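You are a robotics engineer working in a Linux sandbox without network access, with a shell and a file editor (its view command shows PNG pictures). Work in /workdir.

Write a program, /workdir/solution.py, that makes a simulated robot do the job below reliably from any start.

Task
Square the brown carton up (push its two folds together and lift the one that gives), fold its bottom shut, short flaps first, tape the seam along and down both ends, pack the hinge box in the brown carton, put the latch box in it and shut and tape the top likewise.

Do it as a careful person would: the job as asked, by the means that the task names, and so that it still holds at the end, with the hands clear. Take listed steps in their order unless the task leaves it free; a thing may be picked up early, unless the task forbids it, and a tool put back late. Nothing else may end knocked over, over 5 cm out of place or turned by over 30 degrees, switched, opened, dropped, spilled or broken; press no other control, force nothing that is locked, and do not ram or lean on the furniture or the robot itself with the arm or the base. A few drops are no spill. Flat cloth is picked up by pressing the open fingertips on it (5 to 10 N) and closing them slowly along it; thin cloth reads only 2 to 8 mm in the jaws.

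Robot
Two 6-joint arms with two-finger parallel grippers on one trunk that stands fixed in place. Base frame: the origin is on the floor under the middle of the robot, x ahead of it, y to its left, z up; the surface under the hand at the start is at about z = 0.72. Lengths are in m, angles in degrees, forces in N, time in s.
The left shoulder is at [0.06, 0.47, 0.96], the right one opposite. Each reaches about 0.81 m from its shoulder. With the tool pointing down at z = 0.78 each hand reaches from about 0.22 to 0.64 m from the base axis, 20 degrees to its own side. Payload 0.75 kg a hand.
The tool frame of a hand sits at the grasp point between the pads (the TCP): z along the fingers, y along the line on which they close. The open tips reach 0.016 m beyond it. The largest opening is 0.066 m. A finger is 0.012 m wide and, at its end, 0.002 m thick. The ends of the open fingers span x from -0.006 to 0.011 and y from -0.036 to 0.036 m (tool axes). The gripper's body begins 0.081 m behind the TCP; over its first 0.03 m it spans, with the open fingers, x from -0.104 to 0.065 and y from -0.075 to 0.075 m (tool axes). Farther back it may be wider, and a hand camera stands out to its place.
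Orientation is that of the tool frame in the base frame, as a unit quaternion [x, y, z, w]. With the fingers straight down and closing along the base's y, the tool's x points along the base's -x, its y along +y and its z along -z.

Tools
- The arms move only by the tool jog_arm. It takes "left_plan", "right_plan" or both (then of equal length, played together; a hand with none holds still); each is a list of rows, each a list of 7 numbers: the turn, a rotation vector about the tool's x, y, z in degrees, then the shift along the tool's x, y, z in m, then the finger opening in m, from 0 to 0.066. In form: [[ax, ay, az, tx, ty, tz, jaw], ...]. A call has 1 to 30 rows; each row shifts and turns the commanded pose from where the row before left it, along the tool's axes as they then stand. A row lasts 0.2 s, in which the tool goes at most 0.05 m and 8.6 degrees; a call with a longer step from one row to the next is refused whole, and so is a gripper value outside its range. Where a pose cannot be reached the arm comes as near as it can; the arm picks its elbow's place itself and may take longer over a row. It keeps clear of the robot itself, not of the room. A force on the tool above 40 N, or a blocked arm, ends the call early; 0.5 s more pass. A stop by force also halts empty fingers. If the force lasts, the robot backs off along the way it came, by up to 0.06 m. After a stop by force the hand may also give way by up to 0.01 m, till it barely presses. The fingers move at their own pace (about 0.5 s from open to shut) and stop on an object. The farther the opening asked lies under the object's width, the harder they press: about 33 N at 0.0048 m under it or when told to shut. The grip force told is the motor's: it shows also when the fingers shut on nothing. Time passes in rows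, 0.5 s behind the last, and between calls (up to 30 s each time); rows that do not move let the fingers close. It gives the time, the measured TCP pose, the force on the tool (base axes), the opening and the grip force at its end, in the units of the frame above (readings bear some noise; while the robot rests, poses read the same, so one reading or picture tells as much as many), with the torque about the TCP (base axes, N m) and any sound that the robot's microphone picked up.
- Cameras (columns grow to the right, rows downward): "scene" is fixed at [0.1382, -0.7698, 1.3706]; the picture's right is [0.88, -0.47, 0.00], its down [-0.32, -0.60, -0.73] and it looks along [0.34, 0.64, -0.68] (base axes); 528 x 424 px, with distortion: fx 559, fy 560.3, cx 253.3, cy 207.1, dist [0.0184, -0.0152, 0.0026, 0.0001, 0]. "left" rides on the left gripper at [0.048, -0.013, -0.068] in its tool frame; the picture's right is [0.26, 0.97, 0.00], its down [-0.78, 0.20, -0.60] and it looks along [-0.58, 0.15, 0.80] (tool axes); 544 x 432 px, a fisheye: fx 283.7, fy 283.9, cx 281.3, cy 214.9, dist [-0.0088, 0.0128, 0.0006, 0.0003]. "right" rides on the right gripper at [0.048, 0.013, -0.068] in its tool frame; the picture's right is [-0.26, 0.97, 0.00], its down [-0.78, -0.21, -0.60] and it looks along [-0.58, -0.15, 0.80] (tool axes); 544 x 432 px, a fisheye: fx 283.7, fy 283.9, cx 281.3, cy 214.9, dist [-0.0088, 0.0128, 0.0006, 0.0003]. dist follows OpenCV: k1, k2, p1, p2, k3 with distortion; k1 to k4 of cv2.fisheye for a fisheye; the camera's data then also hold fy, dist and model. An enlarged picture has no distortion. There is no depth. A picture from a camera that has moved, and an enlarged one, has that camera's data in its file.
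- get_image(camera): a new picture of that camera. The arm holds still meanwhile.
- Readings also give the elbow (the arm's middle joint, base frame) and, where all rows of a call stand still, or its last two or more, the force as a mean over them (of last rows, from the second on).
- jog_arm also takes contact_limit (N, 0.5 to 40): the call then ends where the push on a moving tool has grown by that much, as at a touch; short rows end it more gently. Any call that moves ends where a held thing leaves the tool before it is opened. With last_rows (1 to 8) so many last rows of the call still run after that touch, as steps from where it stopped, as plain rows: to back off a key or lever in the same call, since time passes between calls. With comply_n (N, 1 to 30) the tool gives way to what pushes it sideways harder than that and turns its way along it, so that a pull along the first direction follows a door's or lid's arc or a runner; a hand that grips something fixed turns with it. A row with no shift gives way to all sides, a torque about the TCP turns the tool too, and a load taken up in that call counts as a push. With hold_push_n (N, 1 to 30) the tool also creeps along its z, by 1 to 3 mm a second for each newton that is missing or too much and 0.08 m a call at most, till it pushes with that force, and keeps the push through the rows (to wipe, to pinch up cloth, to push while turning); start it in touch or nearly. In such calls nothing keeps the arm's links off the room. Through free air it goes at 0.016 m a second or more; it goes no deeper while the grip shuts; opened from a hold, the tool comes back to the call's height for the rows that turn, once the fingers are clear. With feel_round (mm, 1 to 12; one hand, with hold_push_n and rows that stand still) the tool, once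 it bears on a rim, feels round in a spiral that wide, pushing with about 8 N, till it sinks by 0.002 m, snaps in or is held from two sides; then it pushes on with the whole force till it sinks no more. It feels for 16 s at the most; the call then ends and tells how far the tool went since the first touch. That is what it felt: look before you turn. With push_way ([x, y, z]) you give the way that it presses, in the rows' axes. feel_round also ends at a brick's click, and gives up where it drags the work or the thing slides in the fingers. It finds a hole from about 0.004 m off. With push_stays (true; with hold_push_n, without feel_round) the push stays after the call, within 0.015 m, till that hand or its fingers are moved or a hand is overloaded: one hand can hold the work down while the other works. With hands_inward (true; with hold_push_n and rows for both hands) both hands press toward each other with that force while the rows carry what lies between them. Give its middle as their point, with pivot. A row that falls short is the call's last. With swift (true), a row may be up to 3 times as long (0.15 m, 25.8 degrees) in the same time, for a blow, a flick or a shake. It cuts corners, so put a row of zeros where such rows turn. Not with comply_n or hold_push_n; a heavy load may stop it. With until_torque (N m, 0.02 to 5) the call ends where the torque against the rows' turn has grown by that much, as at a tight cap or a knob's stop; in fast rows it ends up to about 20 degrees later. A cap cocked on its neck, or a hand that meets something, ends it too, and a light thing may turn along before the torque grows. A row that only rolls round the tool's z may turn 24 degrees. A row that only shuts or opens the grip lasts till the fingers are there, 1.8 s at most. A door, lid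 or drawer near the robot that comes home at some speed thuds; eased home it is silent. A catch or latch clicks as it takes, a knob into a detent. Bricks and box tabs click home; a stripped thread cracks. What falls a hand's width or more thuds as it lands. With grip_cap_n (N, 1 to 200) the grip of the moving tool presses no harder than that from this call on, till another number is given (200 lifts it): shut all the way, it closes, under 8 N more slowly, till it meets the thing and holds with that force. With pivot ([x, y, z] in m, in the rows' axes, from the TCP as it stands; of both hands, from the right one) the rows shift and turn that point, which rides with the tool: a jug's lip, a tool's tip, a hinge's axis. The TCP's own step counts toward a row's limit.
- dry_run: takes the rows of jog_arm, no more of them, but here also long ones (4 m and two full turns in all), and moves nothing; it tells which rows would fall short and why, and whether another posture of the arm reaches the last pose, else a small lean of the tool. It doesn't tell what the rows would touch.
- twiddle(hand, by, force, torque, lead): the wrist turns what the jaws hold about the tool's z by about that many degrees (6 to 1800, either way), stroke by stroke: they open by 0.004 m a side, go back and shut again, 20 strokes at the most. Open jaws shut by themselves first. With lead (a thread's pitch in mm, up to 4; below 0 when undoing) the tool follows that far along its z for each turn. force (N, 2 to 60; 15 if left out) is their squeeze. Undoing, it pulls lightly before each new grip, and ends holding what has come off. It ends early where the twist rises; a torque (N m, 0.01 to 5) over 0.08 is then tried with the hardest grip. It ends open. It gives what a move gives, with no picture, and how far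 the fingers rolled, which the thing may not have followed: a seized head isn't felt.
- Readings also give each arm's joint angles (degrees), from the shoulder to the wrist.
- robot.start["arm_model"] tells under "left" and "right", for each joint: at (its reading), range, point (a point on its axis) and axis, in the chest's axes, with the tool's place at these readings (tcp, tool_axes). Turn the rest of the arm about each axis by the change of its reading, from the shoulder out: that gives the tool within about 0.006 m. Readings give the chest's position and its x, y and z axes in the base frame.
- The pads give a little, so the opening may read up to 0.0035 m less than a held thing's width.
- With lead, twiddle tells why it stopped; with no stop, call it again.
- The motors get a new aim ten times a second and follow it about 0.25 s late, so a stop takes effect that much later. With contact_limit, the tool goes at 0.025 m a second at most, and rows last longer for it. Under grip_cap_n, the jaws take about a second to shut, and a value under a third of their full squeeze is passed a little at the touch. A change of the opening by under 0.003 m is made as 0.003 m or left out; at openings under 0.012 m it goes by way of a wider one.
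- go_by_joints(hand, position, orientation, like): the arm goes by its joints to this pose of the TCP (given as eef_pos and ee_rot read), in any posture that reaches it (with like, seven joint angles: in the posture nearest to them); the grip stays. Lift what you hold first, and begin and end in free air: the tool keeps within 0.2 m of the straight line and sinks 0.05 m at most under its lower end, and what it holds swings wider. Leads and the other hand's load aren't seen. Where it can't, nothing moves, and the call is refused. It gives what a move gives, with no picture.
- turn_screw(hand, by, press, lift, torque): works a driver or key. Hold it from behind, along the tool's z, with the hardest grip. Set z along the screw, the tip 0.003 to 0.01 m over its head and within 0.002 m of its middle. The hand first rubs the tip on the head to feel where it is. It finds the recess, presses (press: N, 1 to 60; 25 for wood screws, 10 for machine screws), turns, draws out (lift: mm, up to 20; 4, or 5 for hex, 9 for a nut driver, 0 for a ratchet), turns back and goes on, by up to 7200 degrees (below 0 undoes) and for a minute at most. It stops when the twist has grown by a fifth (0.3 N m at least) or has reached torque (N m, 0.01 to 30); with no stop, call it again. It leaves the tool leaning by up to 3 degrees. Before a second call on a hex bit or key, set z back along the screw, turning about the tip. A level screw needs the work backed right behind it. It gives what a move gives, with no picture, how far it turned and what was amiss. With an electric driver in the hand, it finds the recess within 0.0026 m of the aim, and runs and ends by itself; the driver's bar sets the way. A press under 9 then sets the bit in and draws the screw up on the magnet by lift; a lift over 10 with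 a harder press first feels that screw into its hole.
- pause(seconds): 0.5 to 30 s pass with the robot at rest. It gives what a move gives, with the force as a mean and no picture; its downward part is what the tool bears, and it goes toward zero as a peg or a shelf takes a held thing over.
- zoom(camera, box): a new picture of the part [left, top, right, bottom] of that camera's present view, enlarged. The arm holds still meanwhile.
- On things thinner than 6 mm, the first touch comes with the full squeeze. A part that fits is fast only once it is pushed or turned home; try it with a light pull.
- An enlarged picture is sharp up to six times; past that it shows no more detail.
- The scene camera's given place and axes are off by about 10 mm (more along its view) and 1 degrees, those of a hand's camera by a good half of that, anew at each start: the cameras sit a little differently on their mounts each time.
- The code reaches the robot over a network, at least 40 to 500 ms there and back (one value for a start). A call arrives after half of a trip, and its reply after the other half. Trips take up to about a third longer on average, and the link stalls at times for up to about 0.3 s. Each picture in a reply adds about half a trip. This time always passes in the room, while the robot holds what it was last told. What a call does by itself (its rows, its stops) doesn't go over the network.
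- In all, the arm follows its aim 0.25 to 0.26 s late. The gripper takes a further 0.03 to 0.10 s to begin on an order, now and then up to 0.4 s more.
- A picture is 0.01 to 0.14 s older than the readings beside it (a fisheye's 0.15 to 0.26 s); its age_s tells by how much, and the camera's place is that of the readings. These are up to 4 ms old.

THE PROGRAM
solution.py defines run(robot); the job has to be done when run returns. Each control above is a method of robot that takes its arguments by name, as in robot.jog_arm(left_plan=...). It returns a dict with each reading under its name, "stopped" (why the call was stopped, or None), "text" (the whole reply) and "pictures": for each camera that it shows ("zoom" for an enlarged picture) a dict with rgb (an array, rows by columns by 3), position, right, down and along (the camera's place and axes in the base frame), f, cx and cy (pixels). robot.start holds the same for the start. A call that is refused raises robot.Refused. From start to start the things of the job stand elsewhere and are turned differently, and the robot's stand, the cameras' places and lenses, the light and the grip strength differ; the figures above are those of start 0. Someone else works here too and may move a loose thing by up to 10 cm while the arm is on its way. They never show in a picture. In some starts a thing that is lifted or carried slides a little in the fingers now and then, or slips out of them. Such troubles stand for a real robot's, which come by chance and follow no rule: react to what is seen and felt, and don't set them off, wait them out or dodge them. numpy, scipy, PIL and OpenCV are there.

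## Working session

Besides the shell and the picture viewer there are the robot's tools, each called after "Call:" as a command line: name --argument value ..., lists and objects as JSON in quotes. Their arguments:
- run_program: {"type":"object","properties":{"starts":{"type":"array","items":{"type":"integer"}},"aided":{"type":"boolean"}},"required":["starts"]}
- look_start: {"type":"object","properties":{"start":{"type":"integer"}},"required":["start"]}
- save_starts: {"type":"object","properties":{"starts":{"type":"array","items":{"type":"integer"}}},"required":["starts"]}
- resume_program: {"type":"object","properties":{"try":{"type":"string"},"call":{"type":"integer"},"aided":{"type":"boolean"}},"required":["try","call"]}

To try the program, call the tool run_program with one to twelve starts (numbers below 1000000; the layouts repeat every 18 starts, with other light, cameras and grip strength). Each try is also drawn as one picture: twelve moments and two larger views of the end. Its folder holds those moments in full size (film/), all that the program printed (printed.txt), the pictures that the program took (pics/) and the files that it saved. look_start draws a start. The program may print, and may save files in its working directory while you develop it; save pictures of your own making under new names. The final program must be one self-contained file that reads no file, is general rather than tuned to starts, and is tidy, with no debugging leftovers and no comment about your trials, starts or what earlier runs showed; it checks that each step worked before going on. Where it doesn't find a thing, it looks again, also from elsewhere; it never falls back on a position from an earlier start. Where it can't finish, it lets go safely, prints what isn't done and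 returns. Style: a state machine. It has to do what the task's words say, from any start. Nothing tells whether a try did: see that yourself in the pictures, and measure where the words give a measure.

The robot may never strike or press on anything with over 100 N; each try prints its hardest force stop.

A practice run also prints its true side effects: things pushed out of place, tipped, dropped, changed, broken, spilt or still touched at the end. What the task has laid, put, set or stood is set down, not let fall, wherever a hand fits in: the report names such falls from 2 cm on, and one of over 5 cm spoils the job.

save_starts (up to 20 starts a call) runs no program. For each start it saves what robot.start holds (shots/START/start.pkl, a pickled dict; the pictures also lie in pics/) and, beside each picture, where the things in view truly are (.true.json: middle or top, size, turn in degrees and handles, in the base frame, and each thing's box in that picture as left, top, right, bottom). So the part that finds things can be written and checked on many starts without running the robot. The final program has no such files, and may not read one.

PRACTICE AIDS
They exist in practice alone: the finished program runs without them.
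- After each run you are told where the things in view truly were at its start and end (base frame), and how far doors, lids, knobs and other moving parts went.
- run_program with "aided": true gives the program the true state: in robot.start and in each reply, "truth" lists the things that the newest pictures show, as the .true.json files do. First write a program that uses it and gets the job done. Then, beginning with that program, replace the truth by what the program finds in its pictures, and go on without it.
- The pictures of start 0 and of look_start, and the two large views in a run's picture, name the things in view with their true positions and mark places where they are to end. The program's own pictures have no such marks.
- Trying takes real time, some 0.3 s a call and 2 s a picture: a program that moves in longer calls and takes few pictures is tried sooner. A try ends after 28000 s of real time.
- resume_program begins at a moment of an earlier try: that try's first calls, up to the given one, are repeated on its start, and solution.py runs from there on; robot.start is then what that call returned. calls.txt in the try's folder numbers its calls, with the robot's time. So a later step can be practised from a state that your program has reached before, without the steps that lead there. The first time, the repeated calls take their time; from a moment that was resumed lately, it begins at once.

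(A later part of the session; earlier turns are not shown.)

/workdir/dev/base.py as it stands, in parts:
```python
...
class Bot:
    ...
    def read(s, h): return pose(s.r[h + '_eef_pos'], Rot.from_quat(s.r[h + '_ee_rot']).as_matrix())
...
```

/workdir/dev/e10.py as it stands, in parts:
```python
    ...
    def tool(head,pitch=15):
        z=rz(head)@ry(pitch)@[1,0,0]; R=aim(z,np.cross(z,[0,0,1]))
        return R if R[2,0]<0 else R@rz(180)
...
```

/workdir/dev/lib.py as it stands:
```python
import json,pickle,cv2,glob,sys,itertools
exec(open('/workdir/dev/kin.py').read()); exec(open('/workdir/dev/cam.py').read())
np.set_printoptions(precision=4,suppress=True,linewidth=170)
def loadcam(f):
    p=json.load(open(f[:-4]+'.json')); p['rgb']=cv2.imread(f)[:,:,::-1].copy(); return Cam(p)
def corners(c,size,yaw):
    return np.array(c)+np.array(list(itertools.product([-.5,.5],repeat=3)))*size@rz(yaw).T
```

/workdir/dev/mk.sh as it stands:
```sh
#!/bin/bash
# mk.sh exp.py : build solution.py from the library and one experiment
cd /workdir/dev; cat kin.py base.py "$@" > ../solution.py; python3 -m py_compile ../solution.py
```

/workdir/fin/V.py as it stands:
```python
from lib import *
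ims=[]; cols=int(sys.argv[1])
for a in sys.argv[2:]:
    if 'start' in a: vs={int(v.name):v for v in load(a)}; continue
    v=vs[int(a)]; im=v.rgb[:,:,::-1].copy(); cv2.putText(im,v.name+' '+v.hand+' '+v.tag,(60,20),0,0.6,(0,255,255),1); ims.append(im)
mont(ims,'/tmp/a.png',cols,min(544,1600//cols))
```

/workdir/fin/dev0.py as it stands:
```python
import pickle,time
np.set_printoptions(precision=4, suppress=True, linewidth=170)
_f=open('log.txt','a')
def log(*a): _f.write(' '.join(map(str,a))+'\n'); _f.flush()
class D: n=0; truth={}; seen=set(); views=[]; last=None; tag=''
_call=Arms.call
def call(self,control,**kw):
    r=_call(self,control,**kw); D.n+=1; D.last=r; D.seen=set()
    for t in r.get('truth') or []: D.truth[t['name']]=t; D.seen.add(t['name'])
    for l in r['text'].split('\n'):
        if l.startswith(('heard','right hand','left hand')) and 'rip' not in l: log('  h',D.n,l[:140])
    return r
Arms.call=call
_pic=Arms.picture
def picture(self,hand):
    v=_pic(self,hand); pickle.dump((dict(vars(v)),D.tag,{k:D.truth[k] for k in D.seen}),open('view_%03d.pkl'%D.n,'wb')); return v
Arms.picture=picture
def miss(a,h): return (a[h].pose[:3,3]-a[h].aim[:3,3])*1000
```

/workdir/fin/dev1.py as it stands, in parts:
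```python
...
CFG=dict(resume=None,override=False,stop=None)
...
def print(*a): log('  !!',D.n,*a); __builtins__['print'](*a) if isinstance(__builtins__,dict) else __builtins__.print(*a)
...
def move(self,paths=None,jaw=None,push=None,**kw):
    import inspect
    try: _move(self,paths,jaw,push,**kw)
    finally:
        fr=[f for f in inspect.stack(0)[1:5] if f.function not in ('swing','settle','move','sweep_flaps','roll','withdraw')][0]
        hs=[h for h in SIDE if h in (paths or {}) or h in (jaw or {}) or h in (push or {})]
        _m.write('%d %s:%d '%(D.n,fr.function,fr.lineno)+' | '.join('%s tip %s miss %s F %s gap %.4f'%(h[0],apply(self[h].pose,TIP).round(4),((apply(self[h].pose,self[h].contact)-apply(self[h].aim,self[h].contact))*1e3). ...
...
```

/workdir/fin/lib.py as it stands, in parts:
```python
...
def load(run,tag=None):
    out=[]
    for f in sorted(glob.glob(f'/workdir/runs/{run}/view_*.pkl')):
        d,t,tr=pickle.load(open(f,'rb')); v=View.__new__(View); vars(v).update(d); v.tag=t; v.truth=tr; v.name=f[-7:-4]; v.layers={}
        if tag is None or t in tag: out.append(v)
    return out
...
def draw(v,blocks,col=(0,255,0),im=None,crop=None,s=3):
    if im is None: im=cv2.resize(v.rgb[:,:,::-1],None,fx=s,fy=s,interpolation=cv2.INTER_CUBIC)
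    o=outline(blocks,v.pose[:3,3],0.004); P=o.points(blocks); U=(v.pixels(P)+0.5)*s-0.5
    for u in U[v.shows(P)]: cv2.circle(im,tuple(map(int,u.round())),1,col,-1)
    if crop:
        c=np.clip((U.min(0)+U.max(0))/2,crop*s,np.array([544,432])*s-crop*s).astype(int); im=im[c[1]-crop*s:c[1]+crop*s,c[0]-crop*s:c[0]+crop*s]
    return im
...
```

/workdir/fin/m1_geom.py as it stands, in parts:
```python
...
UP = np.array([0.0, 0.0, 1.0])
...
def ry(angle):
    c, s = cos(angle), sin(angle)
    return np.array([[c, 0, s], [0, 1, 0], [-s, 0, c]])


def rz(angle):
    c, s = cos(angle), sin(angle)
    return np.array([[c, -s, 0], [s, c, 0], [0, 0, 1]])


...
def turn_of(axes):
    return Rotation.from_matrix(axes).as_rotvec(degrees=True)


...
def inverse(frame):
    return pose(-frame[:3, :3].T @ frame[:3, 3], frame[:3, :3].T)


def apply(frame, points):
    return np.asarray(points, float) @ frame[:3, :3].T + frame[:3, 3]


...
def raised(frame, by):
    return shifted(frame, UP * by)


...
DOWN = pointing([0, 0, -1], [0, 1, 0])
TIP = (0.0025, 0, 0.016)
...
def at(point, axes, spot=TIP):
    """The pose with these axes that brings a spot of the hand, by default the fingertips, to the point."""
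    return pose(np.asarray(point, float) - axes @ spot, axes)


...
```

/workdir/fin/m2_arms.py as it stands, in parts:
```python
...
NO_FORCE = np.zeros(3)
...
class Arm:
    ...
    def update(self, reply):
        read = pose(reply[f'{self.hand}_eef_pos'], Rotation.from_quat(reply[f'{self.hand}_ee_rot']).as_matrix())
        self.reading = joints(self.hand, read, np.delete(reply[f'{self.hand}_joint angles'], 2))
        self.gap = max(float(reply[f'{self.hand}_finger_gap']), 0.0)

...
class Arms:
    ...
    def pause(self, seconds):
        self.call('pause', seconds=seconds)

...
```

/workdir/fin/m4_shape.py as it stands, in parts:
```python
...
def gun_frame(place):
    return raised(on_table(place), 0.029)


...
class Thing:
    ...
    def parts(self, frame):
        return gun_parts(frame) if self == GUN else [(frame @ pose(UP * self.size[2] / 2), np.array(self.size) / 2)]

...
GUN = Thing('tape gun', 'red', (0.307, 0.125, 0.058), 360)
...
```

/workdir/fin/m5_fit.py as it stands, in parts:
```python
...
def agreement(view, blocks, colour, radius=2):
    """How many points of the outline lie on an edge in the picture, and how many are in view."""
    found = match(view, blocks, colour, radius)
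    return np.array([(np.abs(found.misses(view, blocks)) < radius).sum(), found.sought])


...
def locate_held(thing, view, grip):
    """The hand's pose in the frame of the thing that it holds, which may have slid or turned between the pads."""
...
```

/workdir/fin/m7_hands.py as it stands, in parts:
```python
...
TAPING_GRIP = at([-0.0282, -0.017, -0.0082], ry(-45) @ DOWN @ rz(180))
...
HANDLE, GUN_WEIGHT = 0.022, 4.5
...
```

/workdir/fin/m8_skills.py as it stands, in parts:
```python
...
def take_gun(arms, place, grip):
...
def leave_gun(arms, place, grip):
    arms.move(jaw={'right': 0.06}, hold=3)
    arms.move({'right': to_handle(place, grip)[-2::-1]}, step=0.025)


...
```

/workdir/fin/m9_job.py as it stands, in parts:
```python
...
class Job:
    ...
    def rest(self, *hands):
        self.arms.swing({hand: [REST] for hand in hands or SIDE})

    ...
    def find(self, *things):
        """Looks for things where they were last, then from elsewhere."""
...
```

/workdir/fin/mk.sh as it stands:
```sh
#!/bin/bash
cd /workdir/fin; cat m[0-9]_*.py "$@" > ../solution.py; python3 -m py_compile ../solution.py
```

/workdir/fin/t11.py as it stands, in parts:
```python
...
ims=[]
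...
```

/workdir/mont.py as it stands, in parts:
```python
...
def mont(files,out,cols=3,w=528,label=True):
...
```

```bash
cd /workdir/runs/074_start2; grep -E '^V|!!' log.txt | cut -c1-220; grep after log.txt | tail -2; cat moves.txt | cut -d' ' -f1,3- | tr -s ' ' | cut -c1-200 | sed -n 2,9p
```

```text
V 0.0045 0.006 gap 2.5 2.8 floor 0.0 0.3 0.0/-0.1 0.2/-0.4 0.3/17.9 span 0.3712 sh 2.0 tilt 3 18:(19,15)
V 0.0045 0.02 gap 5.1 20.2 floor 0.1 0.3 0.3/0.0 1.0/0.0 6.6/19.0 span 0.3650 sh 2.0 tilt 0 18:(1,5)
V 0.0045 0.008 gap 2.8 5.7 floor 0.1 -0.0 -0.1/-0.1 -0.2/-0.3 1.8/13.3 span 0.3717 sh 2.0 tilt 2 18:(20,14)
V 0.0045 0.018 gap 5.1 17.7 floor 0.4 0.4 -0.1/-0.2 -0.2/-0.2 5.7/20.1 span 0.3706 sh 2.0 tilt 0 18:(7,9)
V 0.0045 0.01 gap 2.3 8.0 floor 0.4 0.5 -0.0/-0.3 0.3/-0.3 2.2/18.9 span 0.3713 sh 9.2 tilt 0 18:(19,15)
V 0.0045 0.016 gap 5.1 16.3 floor 0.6 0.5 -0.2/-0.4 0.4/-0.8 7.0/19.8 span 0.3701 sh 2.0 tilt 0 18:(1,8)
V 0.0 0.013 gap 0.0 10.8 floor -0.4 0.2 -0.1/-0.0 1.0/-0.1 1.1/19.1 span 0.3705 sh 7.2 tilt 1 12:(11,10)
V 0.011 0.013 gap 11.0 12.2 floor 0.4 0.2 -0.1/-0.1 1.2/-0.1 6.4/19.2 span 0.3645 sh 2.0 tilt 0 18:(1,6)
V 0.0045 0.013 gap 2.3 11.7 floor 0.2 0.7 -0.3/-0.3 -0.3/-0.4 -0.2/19.0 span 0.3709 sh 6.5 tilt 1 12:(13,19)
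V 0.008 0.013 gap 8.0 13.3 floor 0.5 0.3 0.2/-0.1 2.4/-0.2 11.1/17.2 span 0.3665 sh 2.0 tilt 0 18:(5,7)
V 0.0045 0.006 gap 1.6 3.9 floor 0.2 0.3 -0.2/-0.3 -0.5/-0.2 -0.1/17.7 span 0.3710 sh 8.8 tilt 0 16:(16,18)
  !! 336  getattr(self, self.state.name.lower())()
  after 2.0 [  0.4537  -0.2351 106.    ]
  after 2.0 [  0.4549  -0.2427 107.    ]
160 l tip [0.4042 0.1631 0.7361] miss [ 1.2 0.6 -0.3] F [-8. 5. 6.] gap 0.0051 | r tip [ 0.4271 -0.229 0.7379] miss [-1.1 1.8 1. ] F [-7. -4. 5.] gap 0.0053
161 l tip [0.4041 0.1626 0.7363] miss [ 1.1 0.1 -0. ] F [-3. 2. 4.] gap 0.0051 | r tip [ 0.4292 -0.2298 0.7365] miss [ 0.9 0.9 -0.4] F [-9. -2. 5.] gap 0.0053
162 l tip [0.4032 0.1605 0.7214] miss [ 0.2 -1. 1. ] F [-5. 7. 10.] gap 0.0048 | r tip [ 0.4276 -0.2302 0.7222] miss [-0.6 -0.4 1.3] F [-12. -7. 13.] gap 0.0048
163 l tip [0.4078 0.1452 0.7214] miss [3.4 4. 1. ] F [-10. 12. 11.] gap 0.0046
164 l tip [0.4088 0.1448 0.7216] miss [4.4 3.7 1.2] F [-9. 13. 10.] gap 0.0046
165 l tip [0.4088 0.144 0.7214] miss [4.4 2.9 1. ] F [-10. 17. 12.] gap 0.0044 | r tip [ 0.4301 -0.2305 0.7251] miss [ 2.5 -0.3 1. ] F [ 8. -1. -8.] gap 0.0046
166 l tip [0.4088 0.1436 0.7214] miss [4.4 2.5 1. ] F [-6. 13. 7.] gap 0.0041 | r tip [ 0.4272 -0.2307 0.738 ] miss [-0.3 -0.9 -0.4] F [ 4. -2. -9.] gap 0.0046
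167 l tip [0.4087 0.1424 0.7219] miss [4.3 1.3 1.5] F [-3. 12. 4.] gap 0.0037 | r tip [ 0.4274 -0.2313 0.739 ] miss [-0.2 -1.5 0.6] F [ 8. -6. -7.] gap 0.0039
```

```bash
cd /workdir/runs; for d in 067_start3 067_start4 067_start1 066_start0; do echo == $d; grep -E 'held red|now red|TAPE|!!|  h ' $d/log.txt | tr -s ' ' | cut -c1-130 | sed -n 3,26p; done; python3 - <<'EOF'
import pickle,glob
for d in ('066_start0','067_start1','067_start2','067_start3','067_start4','067_start5'):
    import re
    t=open(f'/workdir/runs/{d}/calls.txt').read()
    print(d,len(t.split('\n')))
EOF
head -c 600 067_start3/calls.txt
```

```text
== 067_start3
[178] TAPE/bottom t=
199 held red tape gun [ 30.1 -16.5 33.1] tilt 0 gap 0.0217
200 held red tape gun [ 30.1 -15.5 34.4] tilt 2 gap 0.0217
201 held red tape gun [ 29.3 -16.1 34.4] tilt 2 gap 0.0217
202 held red tape gun [ 29.3 -16.1 34.4] tilt 2 gap 0.0217
203 held red tape gun [ 22.1 -17.8 31.8] tilt 92 gap 0.0217
204 held red tape gun [ 22.1 -17.8 31.8] tilt 92 gap 0.0217
205 held red tape gun [ 22.1 -17.8 31.8] tilt 92 gap 0.0217
206 held red tape gun [ 22.5 -18.3 31.7] tilt 92 gap 0.0217
207 held red tape gun [ 23. -17.1 32. ] tilt 92 gap 0.0217
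208 held red tape gun [ 23. -17.8 31.2] tilt 92 gap 0.0217
209 held red tape gun [ 22.9 -18. 31.3] tilt 92 gap 0.0220
210 held red tape gun [ 22.4 -18.9 31.2] tilt 92 gap 0.0220
211 held red tape gun [ 23.5 -18.7 31.3] tilt 93 gap 0.0220
212 held red tape gun [ 23.7 -17.6 31.7] tilt 93 gap 0.0217
213 held red tape gun [ 24.8 -17.4 31.6] tilt 93 gap 0.0217
214 held red tape gun [ 24.6 -17.2 32.1] tilt 93 gap 0.0217
215 held red tape gun [ 24.8 -17.7 31. ] tilt 93 gap 0.0217
216 held red tape gun [ 24.8 -17.8 31.1] tilt 93 gap 0.0217
217 held red tape gun [ 24.6 -17.7 31.2] tilt 93 gap 0.0217
218 held red tape gun [ 26.2 -18.2 30.6] tilt 92 gap 0.0217
219 held red tape gun [ 26.9 -18.8 29. ] tilt 91 gap 0.0217
220 held red tape gun [ 28.4 -18.2 30.2] tilt 91 gap 0.0217
221 held red tape gun [ 28.9 -16.9 29.9] tilt 90 gap 0.0220
== 067_start4
[208] TAPE/bottom t=
229 held red tape gun [ 27.7 -17.5 28.6] tilt 0 gap 0.0218
230 held red tape gun [ 24.5 -18.4 31.8] tilt 7 gap 0.0218
231 held red tape gun [ 23.2 -18.1 32.7] tilt 10 gap 0.0218
232 held red tape gun [ 23.2 -18.1 32.7] tilt 10 gap 0.0218
233 held red tape gun [ 21.2 -16.6 37.2] tilt 100 gap 0.0218
234 held red tape gun [ 21.2 -16.6 37.2] tilt 100 gap 0.0218
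235 held red tape gun [ 21.2 -16.6 37.2] tilt 100 gap 0.0218
236 held red tape gun [ 20.9 -16.6 38.1] tilt 100 gap 0.0218
237 held red tape gun [ 21. -16.6 38. ] tilt 100 gap 0.0218
238 held red tape gun [ 20.9 -16.7 38.6] tilt 100 gap 0.0218
239 held red tape gun [ 21.1 -17.3 37.4] tilt 99 gap 0.0218
240 held red tape gun [ 21.3 -17.5 37.8] tilt 99 gap 0.0218
241 held red tape gun [ 21. -16.9 38.5] tilt 102 gap 0.0218
242 held red tape gun [ 21.5 -16.3 38.3] tilt 102 gap 0.0218
243 held red tape gun [ 20.5 -15.2 38.8] tilt 103 gap 0.0218
244 held red tape gun [ 20.5 -15.6 38.9] tilt 103 gap 0.0218
245 held red tape gun [ 20.5 -16. 39.2] tilt 103 gap 0.0218
246 held red tape gun [ 20.9 -15.5 38.8] tilt 103 gap 0.0218
247 held red tape gun [ 20.7 -15.6 38.9] tilt 103 gap 0.0218
248 held red tape gun [ 19.8 -16.8 37.7] tilt 102 gap 0.0218
249 held red tape gun [ 21. -19.5 36.4] tilt 94 gap 0.0234
250 held red tape gun [ 20.7 -18.5 38. ] tilt 94 gap 0.0222
251 held red tape gun [ 20.5 -18.5 37.4] tilt 98 gap 0.0222
== 067_start1
[178] TAPE/bottom t=
199 held red tape gun [ 30.8 -17.4 31.5] tilt 0 gap 0.0217
200 held red tape gun [ 31. -17.2 31.7] tilt 0 gap 0.0217
201 held red tape gun [ 30.9 -17.3 31.9] tilt 0 gap 0.0217
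202 held red tape gun [ 30.9 -17.3 31.9] tilt 0 gap 0.0217
203 held red tape gun [ 26.6 -17.2 30.9] tilt 90 gap 0.0217
204 held red tape gun [ 26.6 -17.2 30.9] tilt 90 gap 0.0217
205 held red tape gun [ 26.6 -17.2 30.9] tilt 90 gap 0.0217
206 held red tape gun [ 25.9 -16.8 31.2] tilt 90 gap 0.0217
207 held red tape gun [ 26.1 -16.8 31. ] tilt 90 gap 0.0217
208 held red tape gun [ 26.8 -16.9 30.7] tilt 90 gap 0.0217
209 held red tape gun [ 27.1 -17.3 30.9] tilt 90 gap 0.0217
210 held red tape gun [ 26.7 -17.3 30.4] tilt 90 gap 0.0217
211 held red tape gun [ 27.3 -17.9 30.4] tilt 90 gap 0.0217
212 held red tape gun [ 26.9 -16.9 30.7] tilt 90 gap 0.0217
213 held red tape gun [ 27.9 -16.6 30.5] tilt 90 gap 0.0217
214 held red tape gun [ 28. -17.2 30.6] tilt 90 gap 0.0217
215 held red tape gun [ 27.9 -17.5 30.8] tilt 90 gap 0.0217
216 held red tape gun [ 28.3 -16.9 30.4] tilt 90 gap 0.0217
217 held red tape gun [ 27.9 -16.8 30.6] tilt 90 gap 0.0217
218 held red tape gun [ 28.7 -17.1 29.6] tilt 90 gap 0.0217
219 held red tape gun [ 29. -17.9 28.7] tilt 90 gap 0.0217
220 held red tape gun [ 29.8 -17.5 29.1] tilt 90 gap 0.0217
221 held red tape gun [ 29.2 -17.3 30. ] tilt 90 gap 0.0217
== 066_start0
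[424] TAPE/top t=932.4
066_start0 444
067_start1 430
067_start2 224
067_start3 485
067_start4 490
067_start5 134
1 3.0 s jog_arm
2 6.1 s jog_arm
3 6.2 s get_image
4 9.5 s jog_arm
5 9.6 s get_image
6 13.7 s jog_arm
7 13.9 s get_image
8 18.0 s jog_arm
9 18.1 s get_image
10 24.8 s jog_arm
11 25.8 s jog_arm
12 25.9 s get_image
13 31.4 s jog_arm
14 35.5 s jog_arm
15 35.6 s get_image
16 39.8 s jog_arm
17 39.9 s get_image
18 44.6 s jog_arm
19 44.7 s get_image
20 48.2 s jog_arm
21 48.3 s get_image
22 51.9 s jog_arm
23 52.0 s get_image
24 54.1 s jog_arm
25 60.3 s jog_arm
26 60.5 s get_image
27 63.6 s jog_arm
28 63.8 s get_image
29 67.7 s jog_arm
30 67.8 s get_image
31 71.7 s jog_arm
32 71.8 s get_image
33 75.1 s 
```

```bash
cd /workdir/fin; export OMP_NUM_THREADS=1 OPENBLAS_NUM_THREADS=1; python3 V.py 3 067_start1 202 205 204 067_start4 232 235 234
```

```text
(no output)
```

View /tmp/a.png

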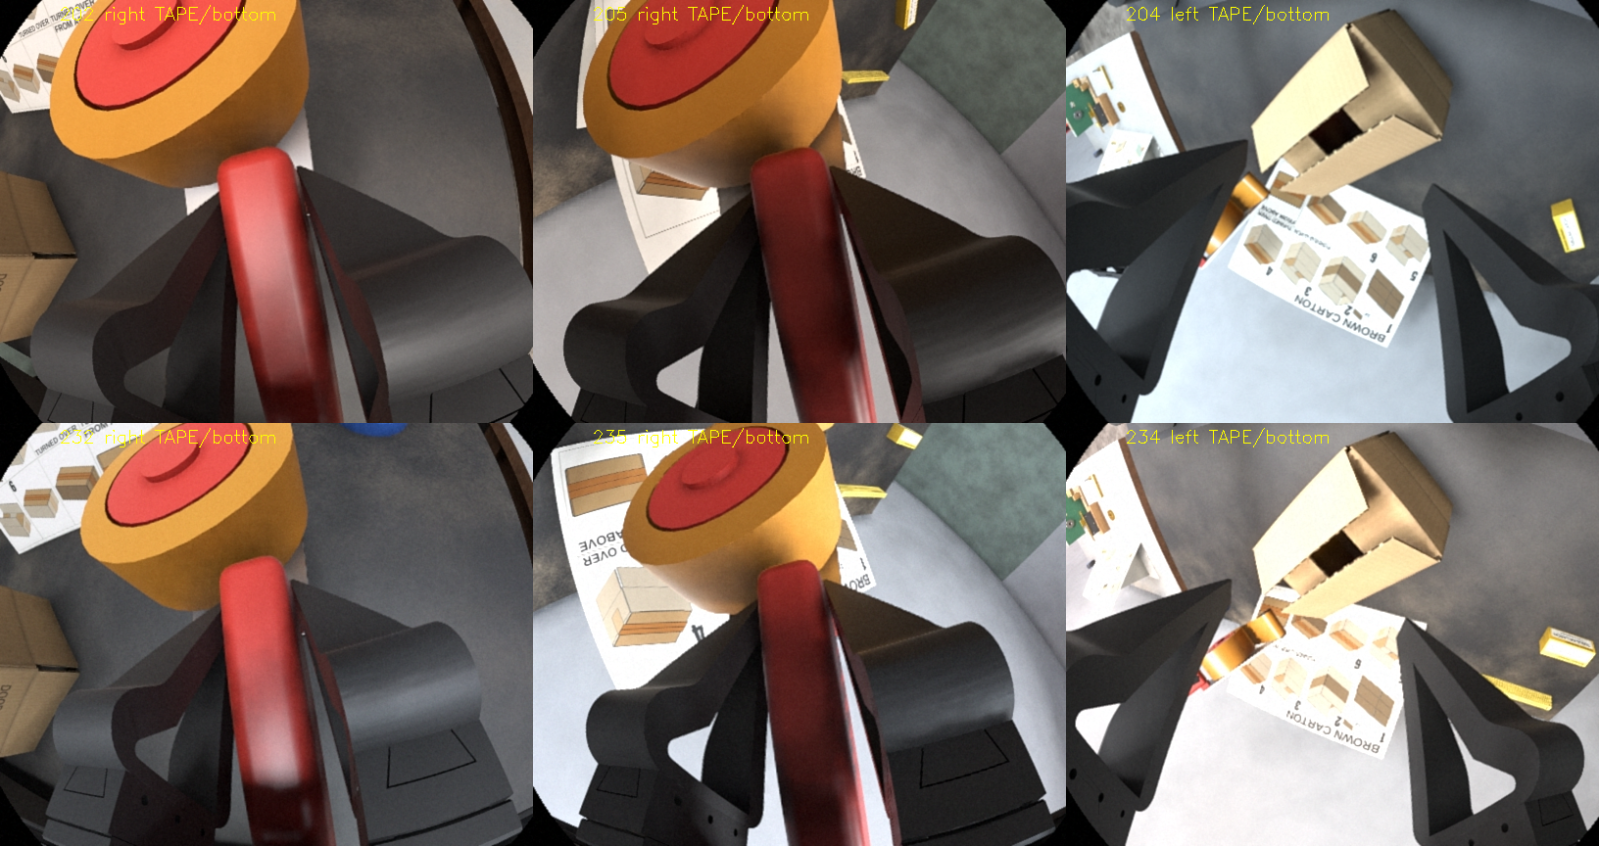

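```bash
cd /workdir/fin; cat > x5.py <<'EOF'
def tape(self):
    arms=self.arms; self.rest('right'); n='red tape gun'
    for gx,gz in CFG['variants']:
        grip=at([gx, -0.017, gz], ry(-45) @ DOWN @ rz(180), (0,0,0)) 
        self.find(GUN); place=self.places[GUN]
        take_gun(arms,place,grip); arms.picture('right'); F=D.last.get('right_grasp_force')
        arms['right'].weight = (GUN_WEIGHT * UP, apply(inverse(grip), [0.02, 0, 0]))
        there=gun_frame(place)@grip; o=[]
        def note(): 
            t=D.truth[n]; o.append('%s t%s'%((apply(inverse(arms['right'].pose)@D.G,np.array(t['centre']))*1e3).round().astype(int),t['tilt']))
        note(); arms.move({'right':[raised(there,0.02)]},step=0.005); note()
        arms.move({'right':[raised(there,0.045)]},step=0.015); arms.pause(4); note(); arms.picture('right')
        for i in range(3): arms.move({'right':[raised(there,0.075),raised(there,0.045)]},step=0.03)
        note(); log('V',gx,gz,'F',F,*o)
        arms.move({'right':[there]},step=0.004); arms['right'].weight=(NO_FORCE,TIP); arms.move({'right':[there]*2}); leave_gun(arms,place,grip)
    raise RuntimeError('end')
Job.tape=tape
EOF
python3 - <<'EOF'
import sys; sys.argv=['x']
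exec(open('/workdir/fin/lib.py').read())
print(TAPING_GRIP.round(4))
EOF
cat > cfg.py <<'EOF'
CFG.update(resume=('067_start4',208),steps=1,variants=[(-0.0413,0.0014),(-0.0363,0.0),(-0.0323,-0.003),(-0.0463,0.0),(-0.0413,-0.003),(-0.0283,-0.006),(-0.0413,0.0014)])
EOF
./mk.sh dev0.py dev1.py x5.py
```

```text
[[ 0.7071  0.      0.7071 -0.0413]
 [ 0.     -1.      0.     -0.017 ]
 [ 0.7071  0.     -0.7071  0.0013]
 [ 0.      0.      0.      1.    ]]
```

Call:
resume_program --try "067_start4" --call 208 --aided true

```text
start 4: the program ran to its end; ended at 689 s after 141 calls; force stops 0; side effects: none; picture: runs/075_start4/film.png
truly, at the start (base frame, m): brown carton middle [0.32, -0.135, 0.722], turned -90.0 degrees; hinge box middle [0.289, 0.209, 0.734], turned 125.0 degrees; brown carton inside top [0.28, -0.135, 0.798], turned -90.0 degrees; latch box middle [0.476, 0.156, 0.737], turned -110.0 degrees; brown carton left top flap middle [0.4, -0.1, 0.728], turned to 0.0 degrees (shut 90.0, open 0.0); brown carton left wall middle [0.32, -0.1, 0.728], turned to 2.0 degrees (shut 90.0, open 0.0); brown carton back top flap middle [0.404, -0.285, 0.731], turned to 0.0 degrees (shut 90.0, open 0.0); brown carton back wall middle [0.32, -0.285, 0.731], turned to 178.0 degrees (shut 90.0, open 0.0); brown carton front top flap middle [0.404, -0.135, 0.722], turned to 0.0 degrees (shut 90.0, open 0.0); brown carton back bottom flap middle [0.236, -0.285, 0.731], turned to 0.0 degrees (shut 90.0, open 0.0); brown carton left bottom flap middle [0.24, -0.1, 0.728], turned to 0.0 degrees (shut 90.0, open 0.0); brown carton front bottom flap middle [0.236, -0.135, 0.722], turned to 0.0 degrees (shut 90.0, open 0.0); leaflet middle [0.699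, -0.21, 0.853], turned -90.0 degrees; folding rule middle [0.73, 0.26, 0.737], turned -92.0 degrees
truly, at the end (base frame, m): brown carton middle [0.268, 0.031, 0.841], turned -89.0 degrees; hinge box middle [0.298, 0.333, 0.734], turned -179.0 degrees; brown carton inside top [0.344, 0.031, 0.881], turned -89.0 degrees; latch box middle [0.538, 0.304, 0.737], turned -89.0 degrees; red tape gun middle [0.465, -0.536, 0.749], turned 8.0 degrees; brown carton left bottom flap middle [0.345, 0.107, 0.885], turned to 88.1 degrees (shut 90.0, open 0.0); brown carton back bottom flap middle [0.391, 0.035, 0.91], turned to 52.3 degrees (shut 90.0, open 0.0); brown carton front bottom flap middle [0.298, 0.031, 0.91], turned to 52.3 degrees (shut 90.0, open 0.0); brown carton left wall middle [0.343, 0.145, 0.841], turned to 91.2 degrees (shut 90.0, open 0.0); brown carton back wall middle [0.421, 0.035, 0.841], turned to 88.8 degrees (shut 90.0, open 0.0); brown carton right bottom flap middle [0.344, -0.041, 0.885], turned to 88.1 degrees (shut 90.0, open 0.0); brown carton left top flap middle [0.343, 0.145, 0.762], turned to 0.0 degrees (shut 90.0, open 0.0); brown carton right wall middle [0.346, -0.079, 0.841], turned to 91.2 degrees (shut 90.0, open 0.0); masking tape middle [0.73, -0.68, 0.732], turned -74.0 degrees; brown carton back top flap middle [0.42, 0.035, 0.758], turned to 1.4 degrees (shut 90.0, open 0.0); brown carton front top flap middle [0.267, 0.031, 0.758], turned to -0.7 degrees (shut 90.0, open 0.0)
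truly, parts that move: brown carton left top flap turns from 90 (shut) to 0 (open) degrees: 0 at the start, 0 to 0 on the way, 0 at the end; brown carton left wall turns from 90 (shut) to 0 (open) degrees: 2 at the start, 2 to 135 on the way, 91.2 at the end; brown carton back top flap turns from 90 (shut) to 0 (open) degrees: 0 at the start, -1.5 to 3.8 on the way, 1.4 at the end; brown carton back wall turns from 90 (shut) to 0 (open) degrees: 178 at the start, 45 to 178 on the way, 88.8 at the end; brown carton front top flap turns from 90 (shut) to 0 (open) degrees: 0 at the start, -3.1 to 1.8 on the way, -0.7 at the end; brown carton back bottom flap turns from 90 (shut) to 0 (open) degrees: 0 at the start, -50 to 90.6 on the way, 52.3 at the end; brown carton left bottom flap turns from 90 (shut) to 0 (open) degrees: 0 at the start, 0 to 143.8 on the way, 88.1 at the end; brown carton front bottom flap turns from 90 (shut) to 0 (open) degrees: 0 at the start, -40.7 to 90.5 on the way, 52.3 at the end
", line 1747, in step
    _step(self)
    ~~~~~^^^^^^
  File "solution.py", line 1621, in step
    self.state = getattr(self, self.state.name.lower())()
                 ~~~~~~~~~~~~~~~~~~~~~~~~~~~~~~~~~~~~~~^^
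  File "solution.py", line 1793, in tape
    raise RuntimeError('end')
RuntimeError: end
```

```bash
cd /workdir/runs/075_start4; grep -E '^V|!!|  h |locate' log.txt | tr -s ' ' | cut -c1-220
```

```text
211 locate tape gun [ 0.427 -0.548 8.549] true [ 0.425 -0.548 8.303] z 0.749 tilt 0 err 2.6 0.2 0.2
V -0.0413 0.0014 F None [ 26 -18 28] t0 [ 24 -18 29] t3 [ 24 -18 30] t5 [ 22 -18 32] t11
231 locate tape gun [ 0.429 -0.547 8.615] true [ 0.427 -0.547 8.303] z 0.749 tilt 0 err 2.1 0.0 0.3
V -0.0363 0.0 F None [ 25 -18 23] t0 [ 24 -18 25] t4 [ 23 -18 26] t7 [ 23 -18 26] t9
251 locate tape gun [ 0.431 -0.546 8.438] true [ 0.429 -0.545 8.303] z 0.749 tilt 0 err 2.6 -0.6 0.1
V -0.0323 -0.003 F None [ 26 -17 21] t0 [ 24 -18 24] t6 [ 24 -18 25] t8 [ 24 -18 25] t8
271 locate tape gun [ 0.44 -0.543 8.272] true [ 0.437 -0.543 7.303] z 0.749 tilt 0 err 2.8 0.1 1.0
V -0.0463 0.0 F None [ 29 -18 31] t0 [ 22 -18 38] t5 [ 18 -19 41] t13 [ 18 -18 41] t13
291 locate tape gun [ 0.445 -0.544 8.175] true [ 0.442 -0.544 7.303] z 0.749 tilt 0 err 3.1 0.1 0.9
V -0.0413 -0.003 F None [ 32 -18 22] t0 [ 30 -18 25] t6 [ 30 -18 24] t6 [ 30 -18 25] t6
311 locate tape gun [ 0.447 -0.543 8.427] true [ 0.445 -0.543 8.303] z 0.749 tilt 0 err 2.2 -0.5 0.1
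V -0.0283 -0.006 F None [ 29 -17 18] t0 [ 27 -18 21] t5 [ 28 -18 21] t5 [ 27 -18 20] t5
331 locate tape gun [ 0.458 -0.542 8.495] true [ 0.456 -0.542 8.303] z 0.749 tilt 0 err 2.3 0.0 0.2
V -0.0413 0.0014 F None [ 26 -18 27] t0 [ 24 -17 28] t3 [ 25 -18 28] t4 [ 22 -18 31] t10
 !! 349 ", line 1747, in step
```

```bash
cd /workdir/fin; export OMP_NUM_THREADS=1 OPENBLAS_NUM_THREADS=1; cat t11.py; cat > t13.py <<'EOF'
from lib import *
n='red tape gun'; ims=[]
for run in sys.argv[1:]:
  for v in load(run):
    if v.hand=='right' and 0.018<v.gap<0.027 and n in v.truth:
        try: g=locate_held(GUN,v,TAPING_GRIP)
        except StepFailed as e: print(v.name,e); continue
        G=v.tool@inverse(g); sl=np.degrees(np.arcsin(G[2,0])); ang=turn_of(TAPING_GRIP[:3,:3].T@g[:3,:3])[1]
        print(run,v.name,'tcp',(g[:3,3]*1e3).round(1),'turn %.1f'%ang,'pitch %.1f'%sl,'true tilt',v.truth[n]['tilt'],'z %.4f'%G[2,3],v.truth[n]['centre'][2],agreement(v,GUN.parts(G),'red',3))
        if len(ims)<4: ims.append(draw(v,GUN.parts(G),s=2))
mont(ims,'/tmp/a.png',2,800)
EOF
python3 t13.py 075_start4
```

```text
from lib import *
ims=[]
for run in sys.argv[1:]:
  for v in load(run):
    if v.gap>0.055: continue
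    if v.hand=='right': th,g=GUN,TAPING_GRIP
    else: th=HINGE_BOX if v.gap>0.0455 else LATCH_BOX; g=box_grip(th,ry(-14),0.014)
    try: h=locate_held(th,v,g)
    except StepFailed as e: print(v.name,e); h=g
    d=inverse(h)@g; F=v.tool@inverse(h); n={'tape gun':'red tape gun'}.get(th.name,th.name); t=v.truth.get(n)
    c=F[:3,3] if th==GUN else apply(F,UP*th.size[2]/2)
    print(run,v.name,th.name,'gap %.4f'%v.gap,(d[:3,3]*1e3).round(1),turn_of(d[:3,:3]).round(1),agreement(v,th.parts(F),th.colour,7),t and ((c-t['centre'])*1e3).round(1),t and t['tilt'])
    im=draw(v,th.parts(v.tool@inverse(g)),(255,0,0),s=2); ims.append(draw(v,th.parts(F),im=im,s=2))
mont(ims,'/tmp/a.png',3,530)
075_start4 218 tcp [-40.7 -17.    2.4] turn 0.6 pitch -0.5 true tilt 0 z 0.7476 0.749 [23 24]
075_start4 222 tcp [-39.  -17.   -0.5] turn 6.2 pitch -6.2 true tilt 5 z 0.7929 0.792 [23 27]
075_start4 238 tcp [-36.  -17.   -1.2] turn 0.7 pitch -0.6 true tilt 0 z 0.7483 0.749 [21 23]
075_start4 242 tcp [-35.1 -17.   -3.5] turn 8.3 pitch -7.8 true tilt 7 z 0.7928 0.792 [23 26]
075_start4 258 tcp [-36.8 -17.   -1.6] turn 0.1 pitch -0.1 true tilt 0 z 0.7471 0.749 [22 23]
075_start4 262 tcp [-35.1 -17.   -5.3] turn 9.4 pitch -9.6 true tilt 8 z 0.7917 0.791 [24 28]
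075_start4 278 tcp [-44.5 -17.    1.4] turn 0.7 pitch -0.7 true tilt 0 z 0.7483 0.749 [23 25]
075_start4 282 tcp [-43.9 -17.    3.9] turn 14.8 pitch -14.8 true tilt 13 z 0.7820 0.781 [33 37]
075_start4 298 tcp [-40.1 -17.   -6.5] turn 0.3 pitch -0.4 true tilt 0 z 0.7481 0.749 [22 24]
075_start4 302 tcp [-40.1 -17.   -8.1] turn 6.5 pitch -6.6 true tilt 6 z 0.7935 0.794 [23 26]
075_start4 318 tcp [-36.1 -17.   -6.3] turn 0.3 pitch -0.0 true tilt 0 z 0.7476 0.749 [23 24]
075_start4 322 tcp [-34.6 -17.   -9.1] turn 6.5 pitch -6.2 true tilt 5 z 0.7943 0.794 [23 26]
075_start4 338 tcp [-40.1 -17.    1.3] turn 0.5 pitch -0.3 true tilt 0 z 0.7479 0.749 [22 24]
075_start4 342 tcp [-38.9 -17.   -0.9] turn 5.0 pitch -4.9 true tilt 4 z 0.7931 0.793 [23 27]
```

View /tmp/a.png

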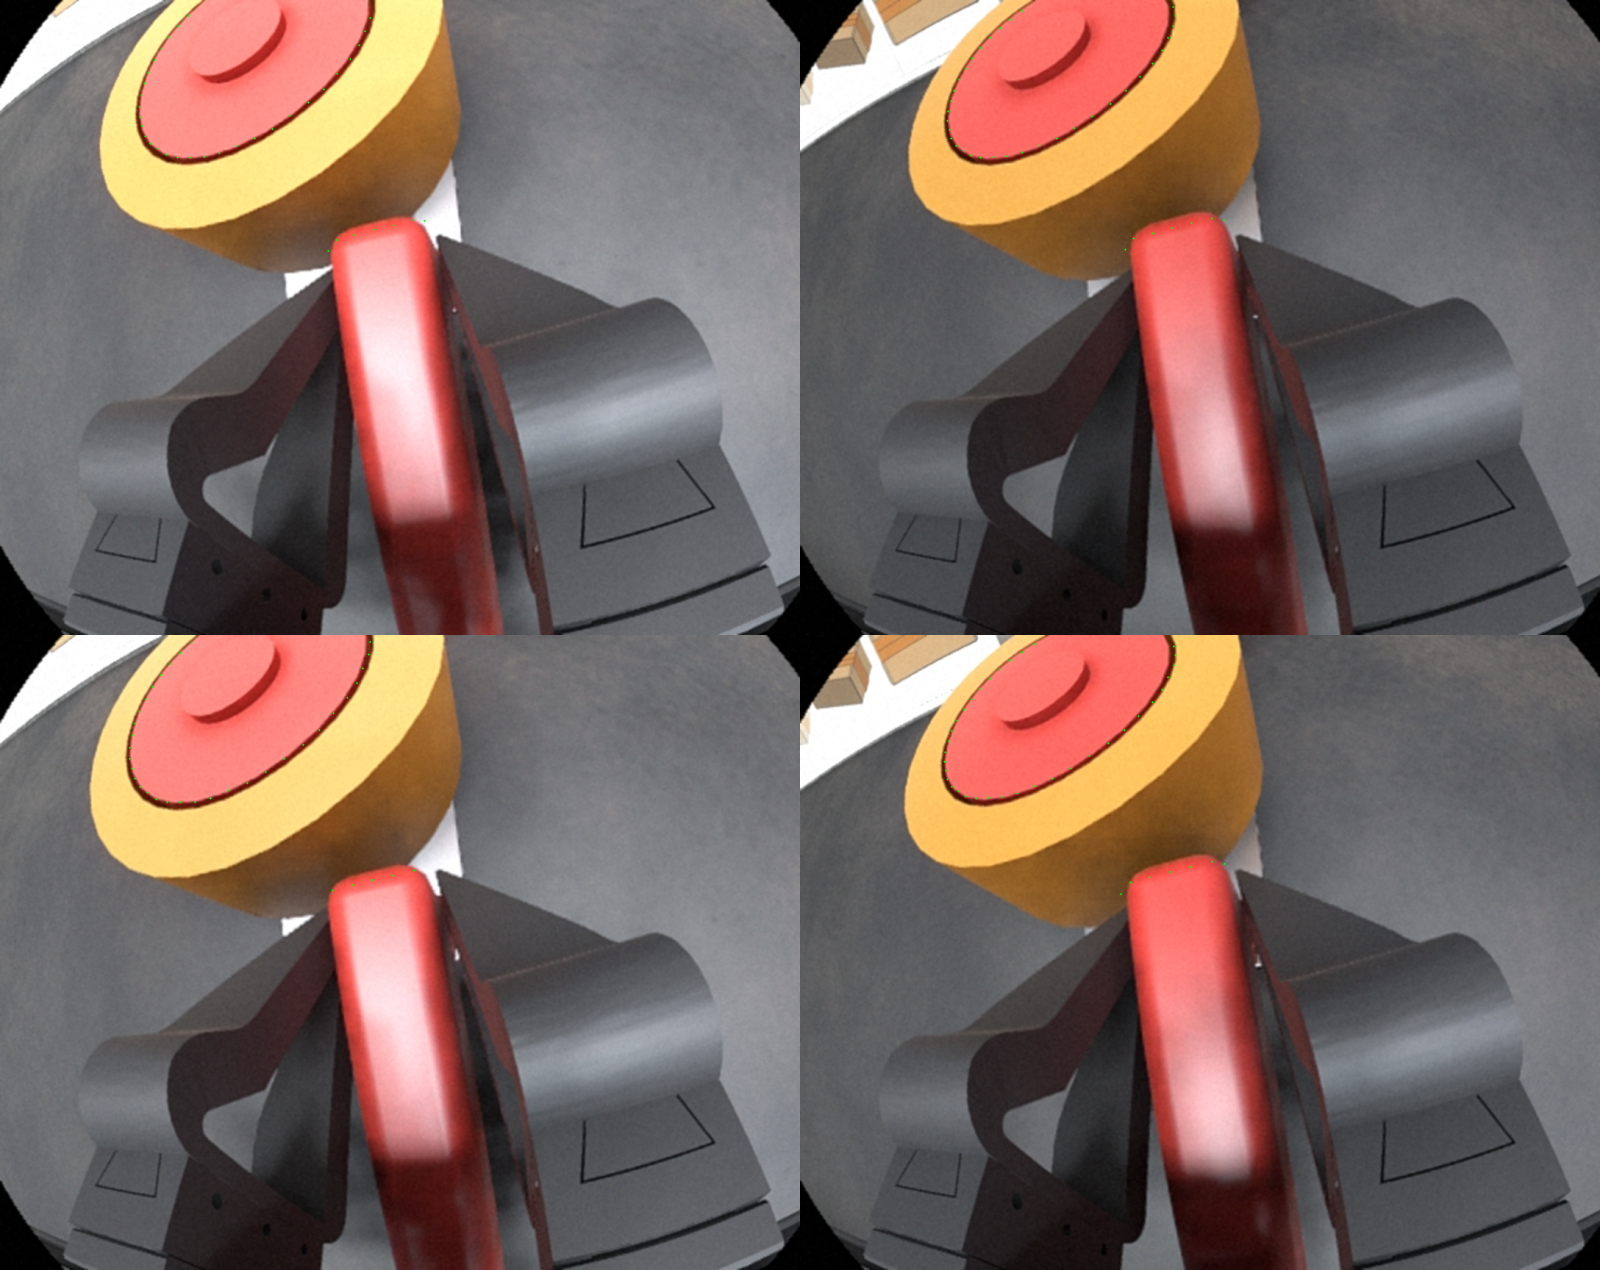

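```bash
cd /workdir/fin; export OMP_NUM_THREADS=1 OPENBLAS_NUM_THREADS=1; sed -i "s/'z %.4f'%G\[2,3\],v.truth\[n\]\['centre'\]\[2\],/'roller',((apply(TAPING_GRIP@inverse(g),ROLLER)-ROLLER)*1e3).round(1),/" t13.py; python3 t13.py 065_start0 066_start0 067_start1 067_start3 067_start4 | cut -c5-
```

```text
start0 393 tcp [-40.9 -17.    6. ] turn 0.4 pitch -0.3 true tilt 1 roller [-0.4  0.  -6.1] [24 25]
start0 396 tcp [-40.8 -17.    5.4] turn 1.5 pitch -60.3 true tilt 91 roller [-0.7  0.  -8.8] [22 25]
start1 202 tcp [-42.1 -17.    1. ] turn 0.7 pitch -1.0 true tilt 0 roller [ 0.8  0.  -2. ] [22 24]
start1 205 tcp [-41.8 -17.    0.9] turn 1.4 pitch -60.1 true tilt 90 roller [ 0.5  0.  -4.1] [23 24]
start1 379 tcp [-43.5 -17.   -1.2] turn 0.8 pitch -1.2 true tilt 0 roller [2.2 0.  0. ] [22 24]
start1 382 tcp [-43.4 -17.   -2.3] turn 5.8 pitch -59.4 true tilt 94 roller [  1.4   0.  -15.1] [23 25]
start3 202 tcp [-39.5 -17.    0.7] turn 3.7 pitch -4.0 true tilt 2 roller [ -2.2   0.  -11.1] [16 18]
start3 205 tcp [-39.4 -17.    0.7] turn 4.4 pitch -59.7 true tilt 92 roller [ -2.4   0.  -13.2] [18 18]
start3 249 tcp [-38.3 -17.    1.6] turn 3.8 pitch -3.8 true tilt 2 roller [ -3.5   0.  -12.1] [16 18]
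start3 252 tcp [-38.4 -17.    1.9] turn 4.0 pitch -59.8 true tilt 93 roller [ -3.5   0.  -13.3] [18 18]
start3 296 tcp [-41.6 -17.   -3.3] turn 11.4 pitch -11.4 true tilt 9 roller [ -2.7   0.  -31.6] [18 20]
start3 299 tcp [-41.7 -17.   -3.1] turn 11.4 pitch -58.7 true tilt 98 roller [ -2.6   0.  -32. ] [20 21]
start3 358 tcp [-39.2 -17.    2.2] turn 4.0 pitch -4.1 true tilt 2 roller [ -2.6   0.  -13.6] [16 18]
start3 361 tcp [-39.1 -17.    2. ] turn 4.8 pitch -59.9 true tilt 93 roller [ -3.    0.  -15.7] [18 18]
start3 405 tcp [-40.9 -17.   -2.2] turn 8.6 pitch -8.8 true tilt 7 roller [ -2.1   0.  -23.7] [17 20]
start3 408 tcp [-41.3 -17.   -1.9] turn 9.6 pitch -58.7 true tilt 97 roller [ -2.2   0.  -27.2] [19 20]
start3 452 tcp [-39.7 -17.   -0.9] turn 3.1 pitch -3.2 true tilt 1 roller [-1.8  0.  -7.4] [16 19]
start3 455 tcp [-40.1 -17.   -0.5] turn 3.4 pitch -60.1 true tilt 92 roller [-1.5  0.  -8.8] [18 19]
start4 232 tcp [-41.1 -17.   -1.7] turn 11.6 pitch -11.8 true tilt 10 roller [ -3.5   0.  -33.8] [26 30]
start4 235 tcp [-42.  -17.    1.8] turn 14.3 pitch -57.5 true tilt 100 roller [ -5.4   0.  -45.8] [33 37]
start4 294 tcp [-40.7 -17.   -1.2] turn 12.0 pitch -12.3 true tilt 11 roller [ -4.3   0.  -35.4] [28 30]
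start4 297 tcp [-41.  -17.   -0.6] turn 11.9 pitch -58.3 true tilt 99 roller [ -4.1   0.  -35.8] [28 30]
start4 353 tcp [-39.9 -17.   -2.1] turn 11.6 pitch -11.6 true tilt 10 roller [ -4.7   0.  -33. ] [27 30]
start4 356 tcp [-40.  -17.   -1.8] turn 11.7 pitch -58.1 true tilt 99 roller [ -4.7   0.  -33.8] [28 30]
start4 412 tcp [-38.6 -17.   -0.6] turn 6.4 pitch -6.5 true tilt 5 roller [ -3.7   0.  -18.1] [23 26]
start4 415 tcp [-38.8 -17.   -0.5] turn 8.1 pitch -59.5 true tilt 95 roller [ -4.2   0.  -23.4] [25 28]
```

```bash
cd /workdir/runs; grep -v -E 'held red|carton x' 067_start4/log.txt | tr -s ' ' | cut -c1-140 | sed -n '/^\[208\]/,$p' | head -40; grep -E '^4[3-9][0-9] ' 067_start4/moves.txt | cut -d' ' -f1,2- | tr -s ' ' | cut -c1-110 | grep -n -i -E 'gun|recover' | head -20;  echo; grep -v -E 'held red|carton x' 067_start1/log.txt | tr -s ' ' | cut -c1-140 | grep -B3 -A6 '!!'
```

```text
[208] TAPE/bottom t=
223 locate tape gun [ 0.427 -0.548 8.412] true [ 0.425 -0.548 8.303] z 0.749 tilt 0 err 2.6 0.2 0.1
225 confirm tape gun [82 82]
[264] TAPE/bottom t=568.0
285 locate tape gun [ 0.438 -0.552 7.888] true [ 0.436 -0.551 7.303] z 0.749 tilt 0 err 2.2 -0.4 0.6
287 confirm tape gun [82 82]
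[326] TAPE/bottom t=714.9
344 locate tape gun [ 0.435 -0.55 7.598] true [ 0.433 -0.55 7.303] z 0.749 tilt 0 err 2.2 -0.0 0.3
346 confirm tape gun [82 82]
[385] TAPE/bottom t=858.9
403 locate tape gun [ 0.433 -0.55 7.633] true [ 0.431 -0.549 7.303] z 0.749 tilt 0 err 1.9 -0.1 0.3
405 confirm tape gun [82 82]
 h 439 heard: thud
439 now red tape gun [ 0.436 -0.544 0.897] -> [ 0.453 -0.675 0.747] yaw 11.0 tilt 176
 !! 439 While taping the seam: the arm was stopped: stopped in row 5 (right hand): the held thing left the tool; the commanded pose is now t
[442] TAPE/bottom t=999.1
463 locate tape gun None true [ 0.444 -0.68 10.303] z 0.747 tilt 176
465 locate tape gun None true [ 0.444 -0.68 10.303] z 0.747 tilt 176
467 locate tape gun None true [ 0.444 -0.68 10.303] z 0.747 tilt 176
469 locate tape gun None true [ 0.444 -0.68 10.303] z 0.747 tilt 176
471 locate tape gun None true [ 0.444 -0.68 10.303] z 0.747 tilt 176
 !! 471 While taping the seam: the tape gun is not to be seen.
[473] TAPE/bottom t=1051.2
479 locate tape gun None true [ 0.444 -0.68 10.303] z 0.747 tilt 176
481 locate tape gun None true [ 0.444 -0.68 10.303] z 0.747 tilt 176
483 locate tape gun None true [ 0.444 -0.68 10.303] z 0.747 tilt 176
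485 locate tape gun None true [ 0.444 -0.68 10.303] z 0.747 tilt 176
487 locate tape gun None true [ 0.444 -0.68 10.303] z 0.747 tilt 176
 !! 487 While taping the seam: the tape gun is not to be seen.
[489] TAPE/bottom t=1079.9
Traceback (most recent call last):
 File "solution.py", line 1768, in run
 try: _run(robot)
 ~~~~^^^^^^^
 File "solution.py", line 1629, in run
 job.step()
 ~~~~~~~~^^
 File "solution.py", line 1739, in step
 _step(self)
 ~~~~~^^^^^^
7:438 lay_gun:1289 r tip [ 0.4058 -0.5693 0.8906] miss [ 1.4 1.5 -0.2] F [10. -6. -8.] gap 0.0218
8:439 lay_gun:1290 r tip [ 0.4078 -0.5718 0.8367] miss [0. 0. 0.] F [-1. 1. -2.] gap 0.0000
9:440 recover:1600 l tip [ 0.3911 -0.0144 0.9804] miss [ 2.8 -0.9 4.3] F [ 0. 0. -0.] gap 0.0000 | r tip [ 0.408
10:441 recover:1605 r tip [ 0.393 -0.5739 0.977 ] miss [-0.6 -0.1 6.3] F [ 2. 0. -6.] gap 0.0000
30:472 recover:1600 l tip [ 0.2436 -0.0273 1.0909] miss [0.8 1.4 6.9] F [ 1. -4. -1.] gap 0.0659 | r tip [ 0.3865
39:488 recover:1600 l tip [ 0.2395 -0.0323 1.0795] miss [-0.1 -2. -4.4] F [-4. 10. -7.] gap 0.0659 | r tip [ 0.38

353 locate tape gun [ 0.433 -0.548 7.073] true [ 0.436 -0.548 6.543] z 0.749 tilt 0 err -2.4 0.0 0.5
355 confirm tape gun [82 82]
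361 now red tape gun [ 0.431 -0.552 0.77 ] -> [ 0.415 -0.567 0.749] yaw 4.0 tilt 0
 !! 361 While taping the seam: the arm was stopped: stopped in row 6 (right hand): the held thing left the tool; the commanded pose is now t
[364] TAPE/top t=767.0
370 locate tape gun [ 0.417 -0.563 4.705] true [ 0.421 -0.564 4.543] z 0.749 tilt 0 err -3.6 0.5 0.2
372 confirm tape gun [82 82]
 h 401 heard: snap
[410] TAPE/top t=888.4
 tints [0.51 0.51 0.57]
```

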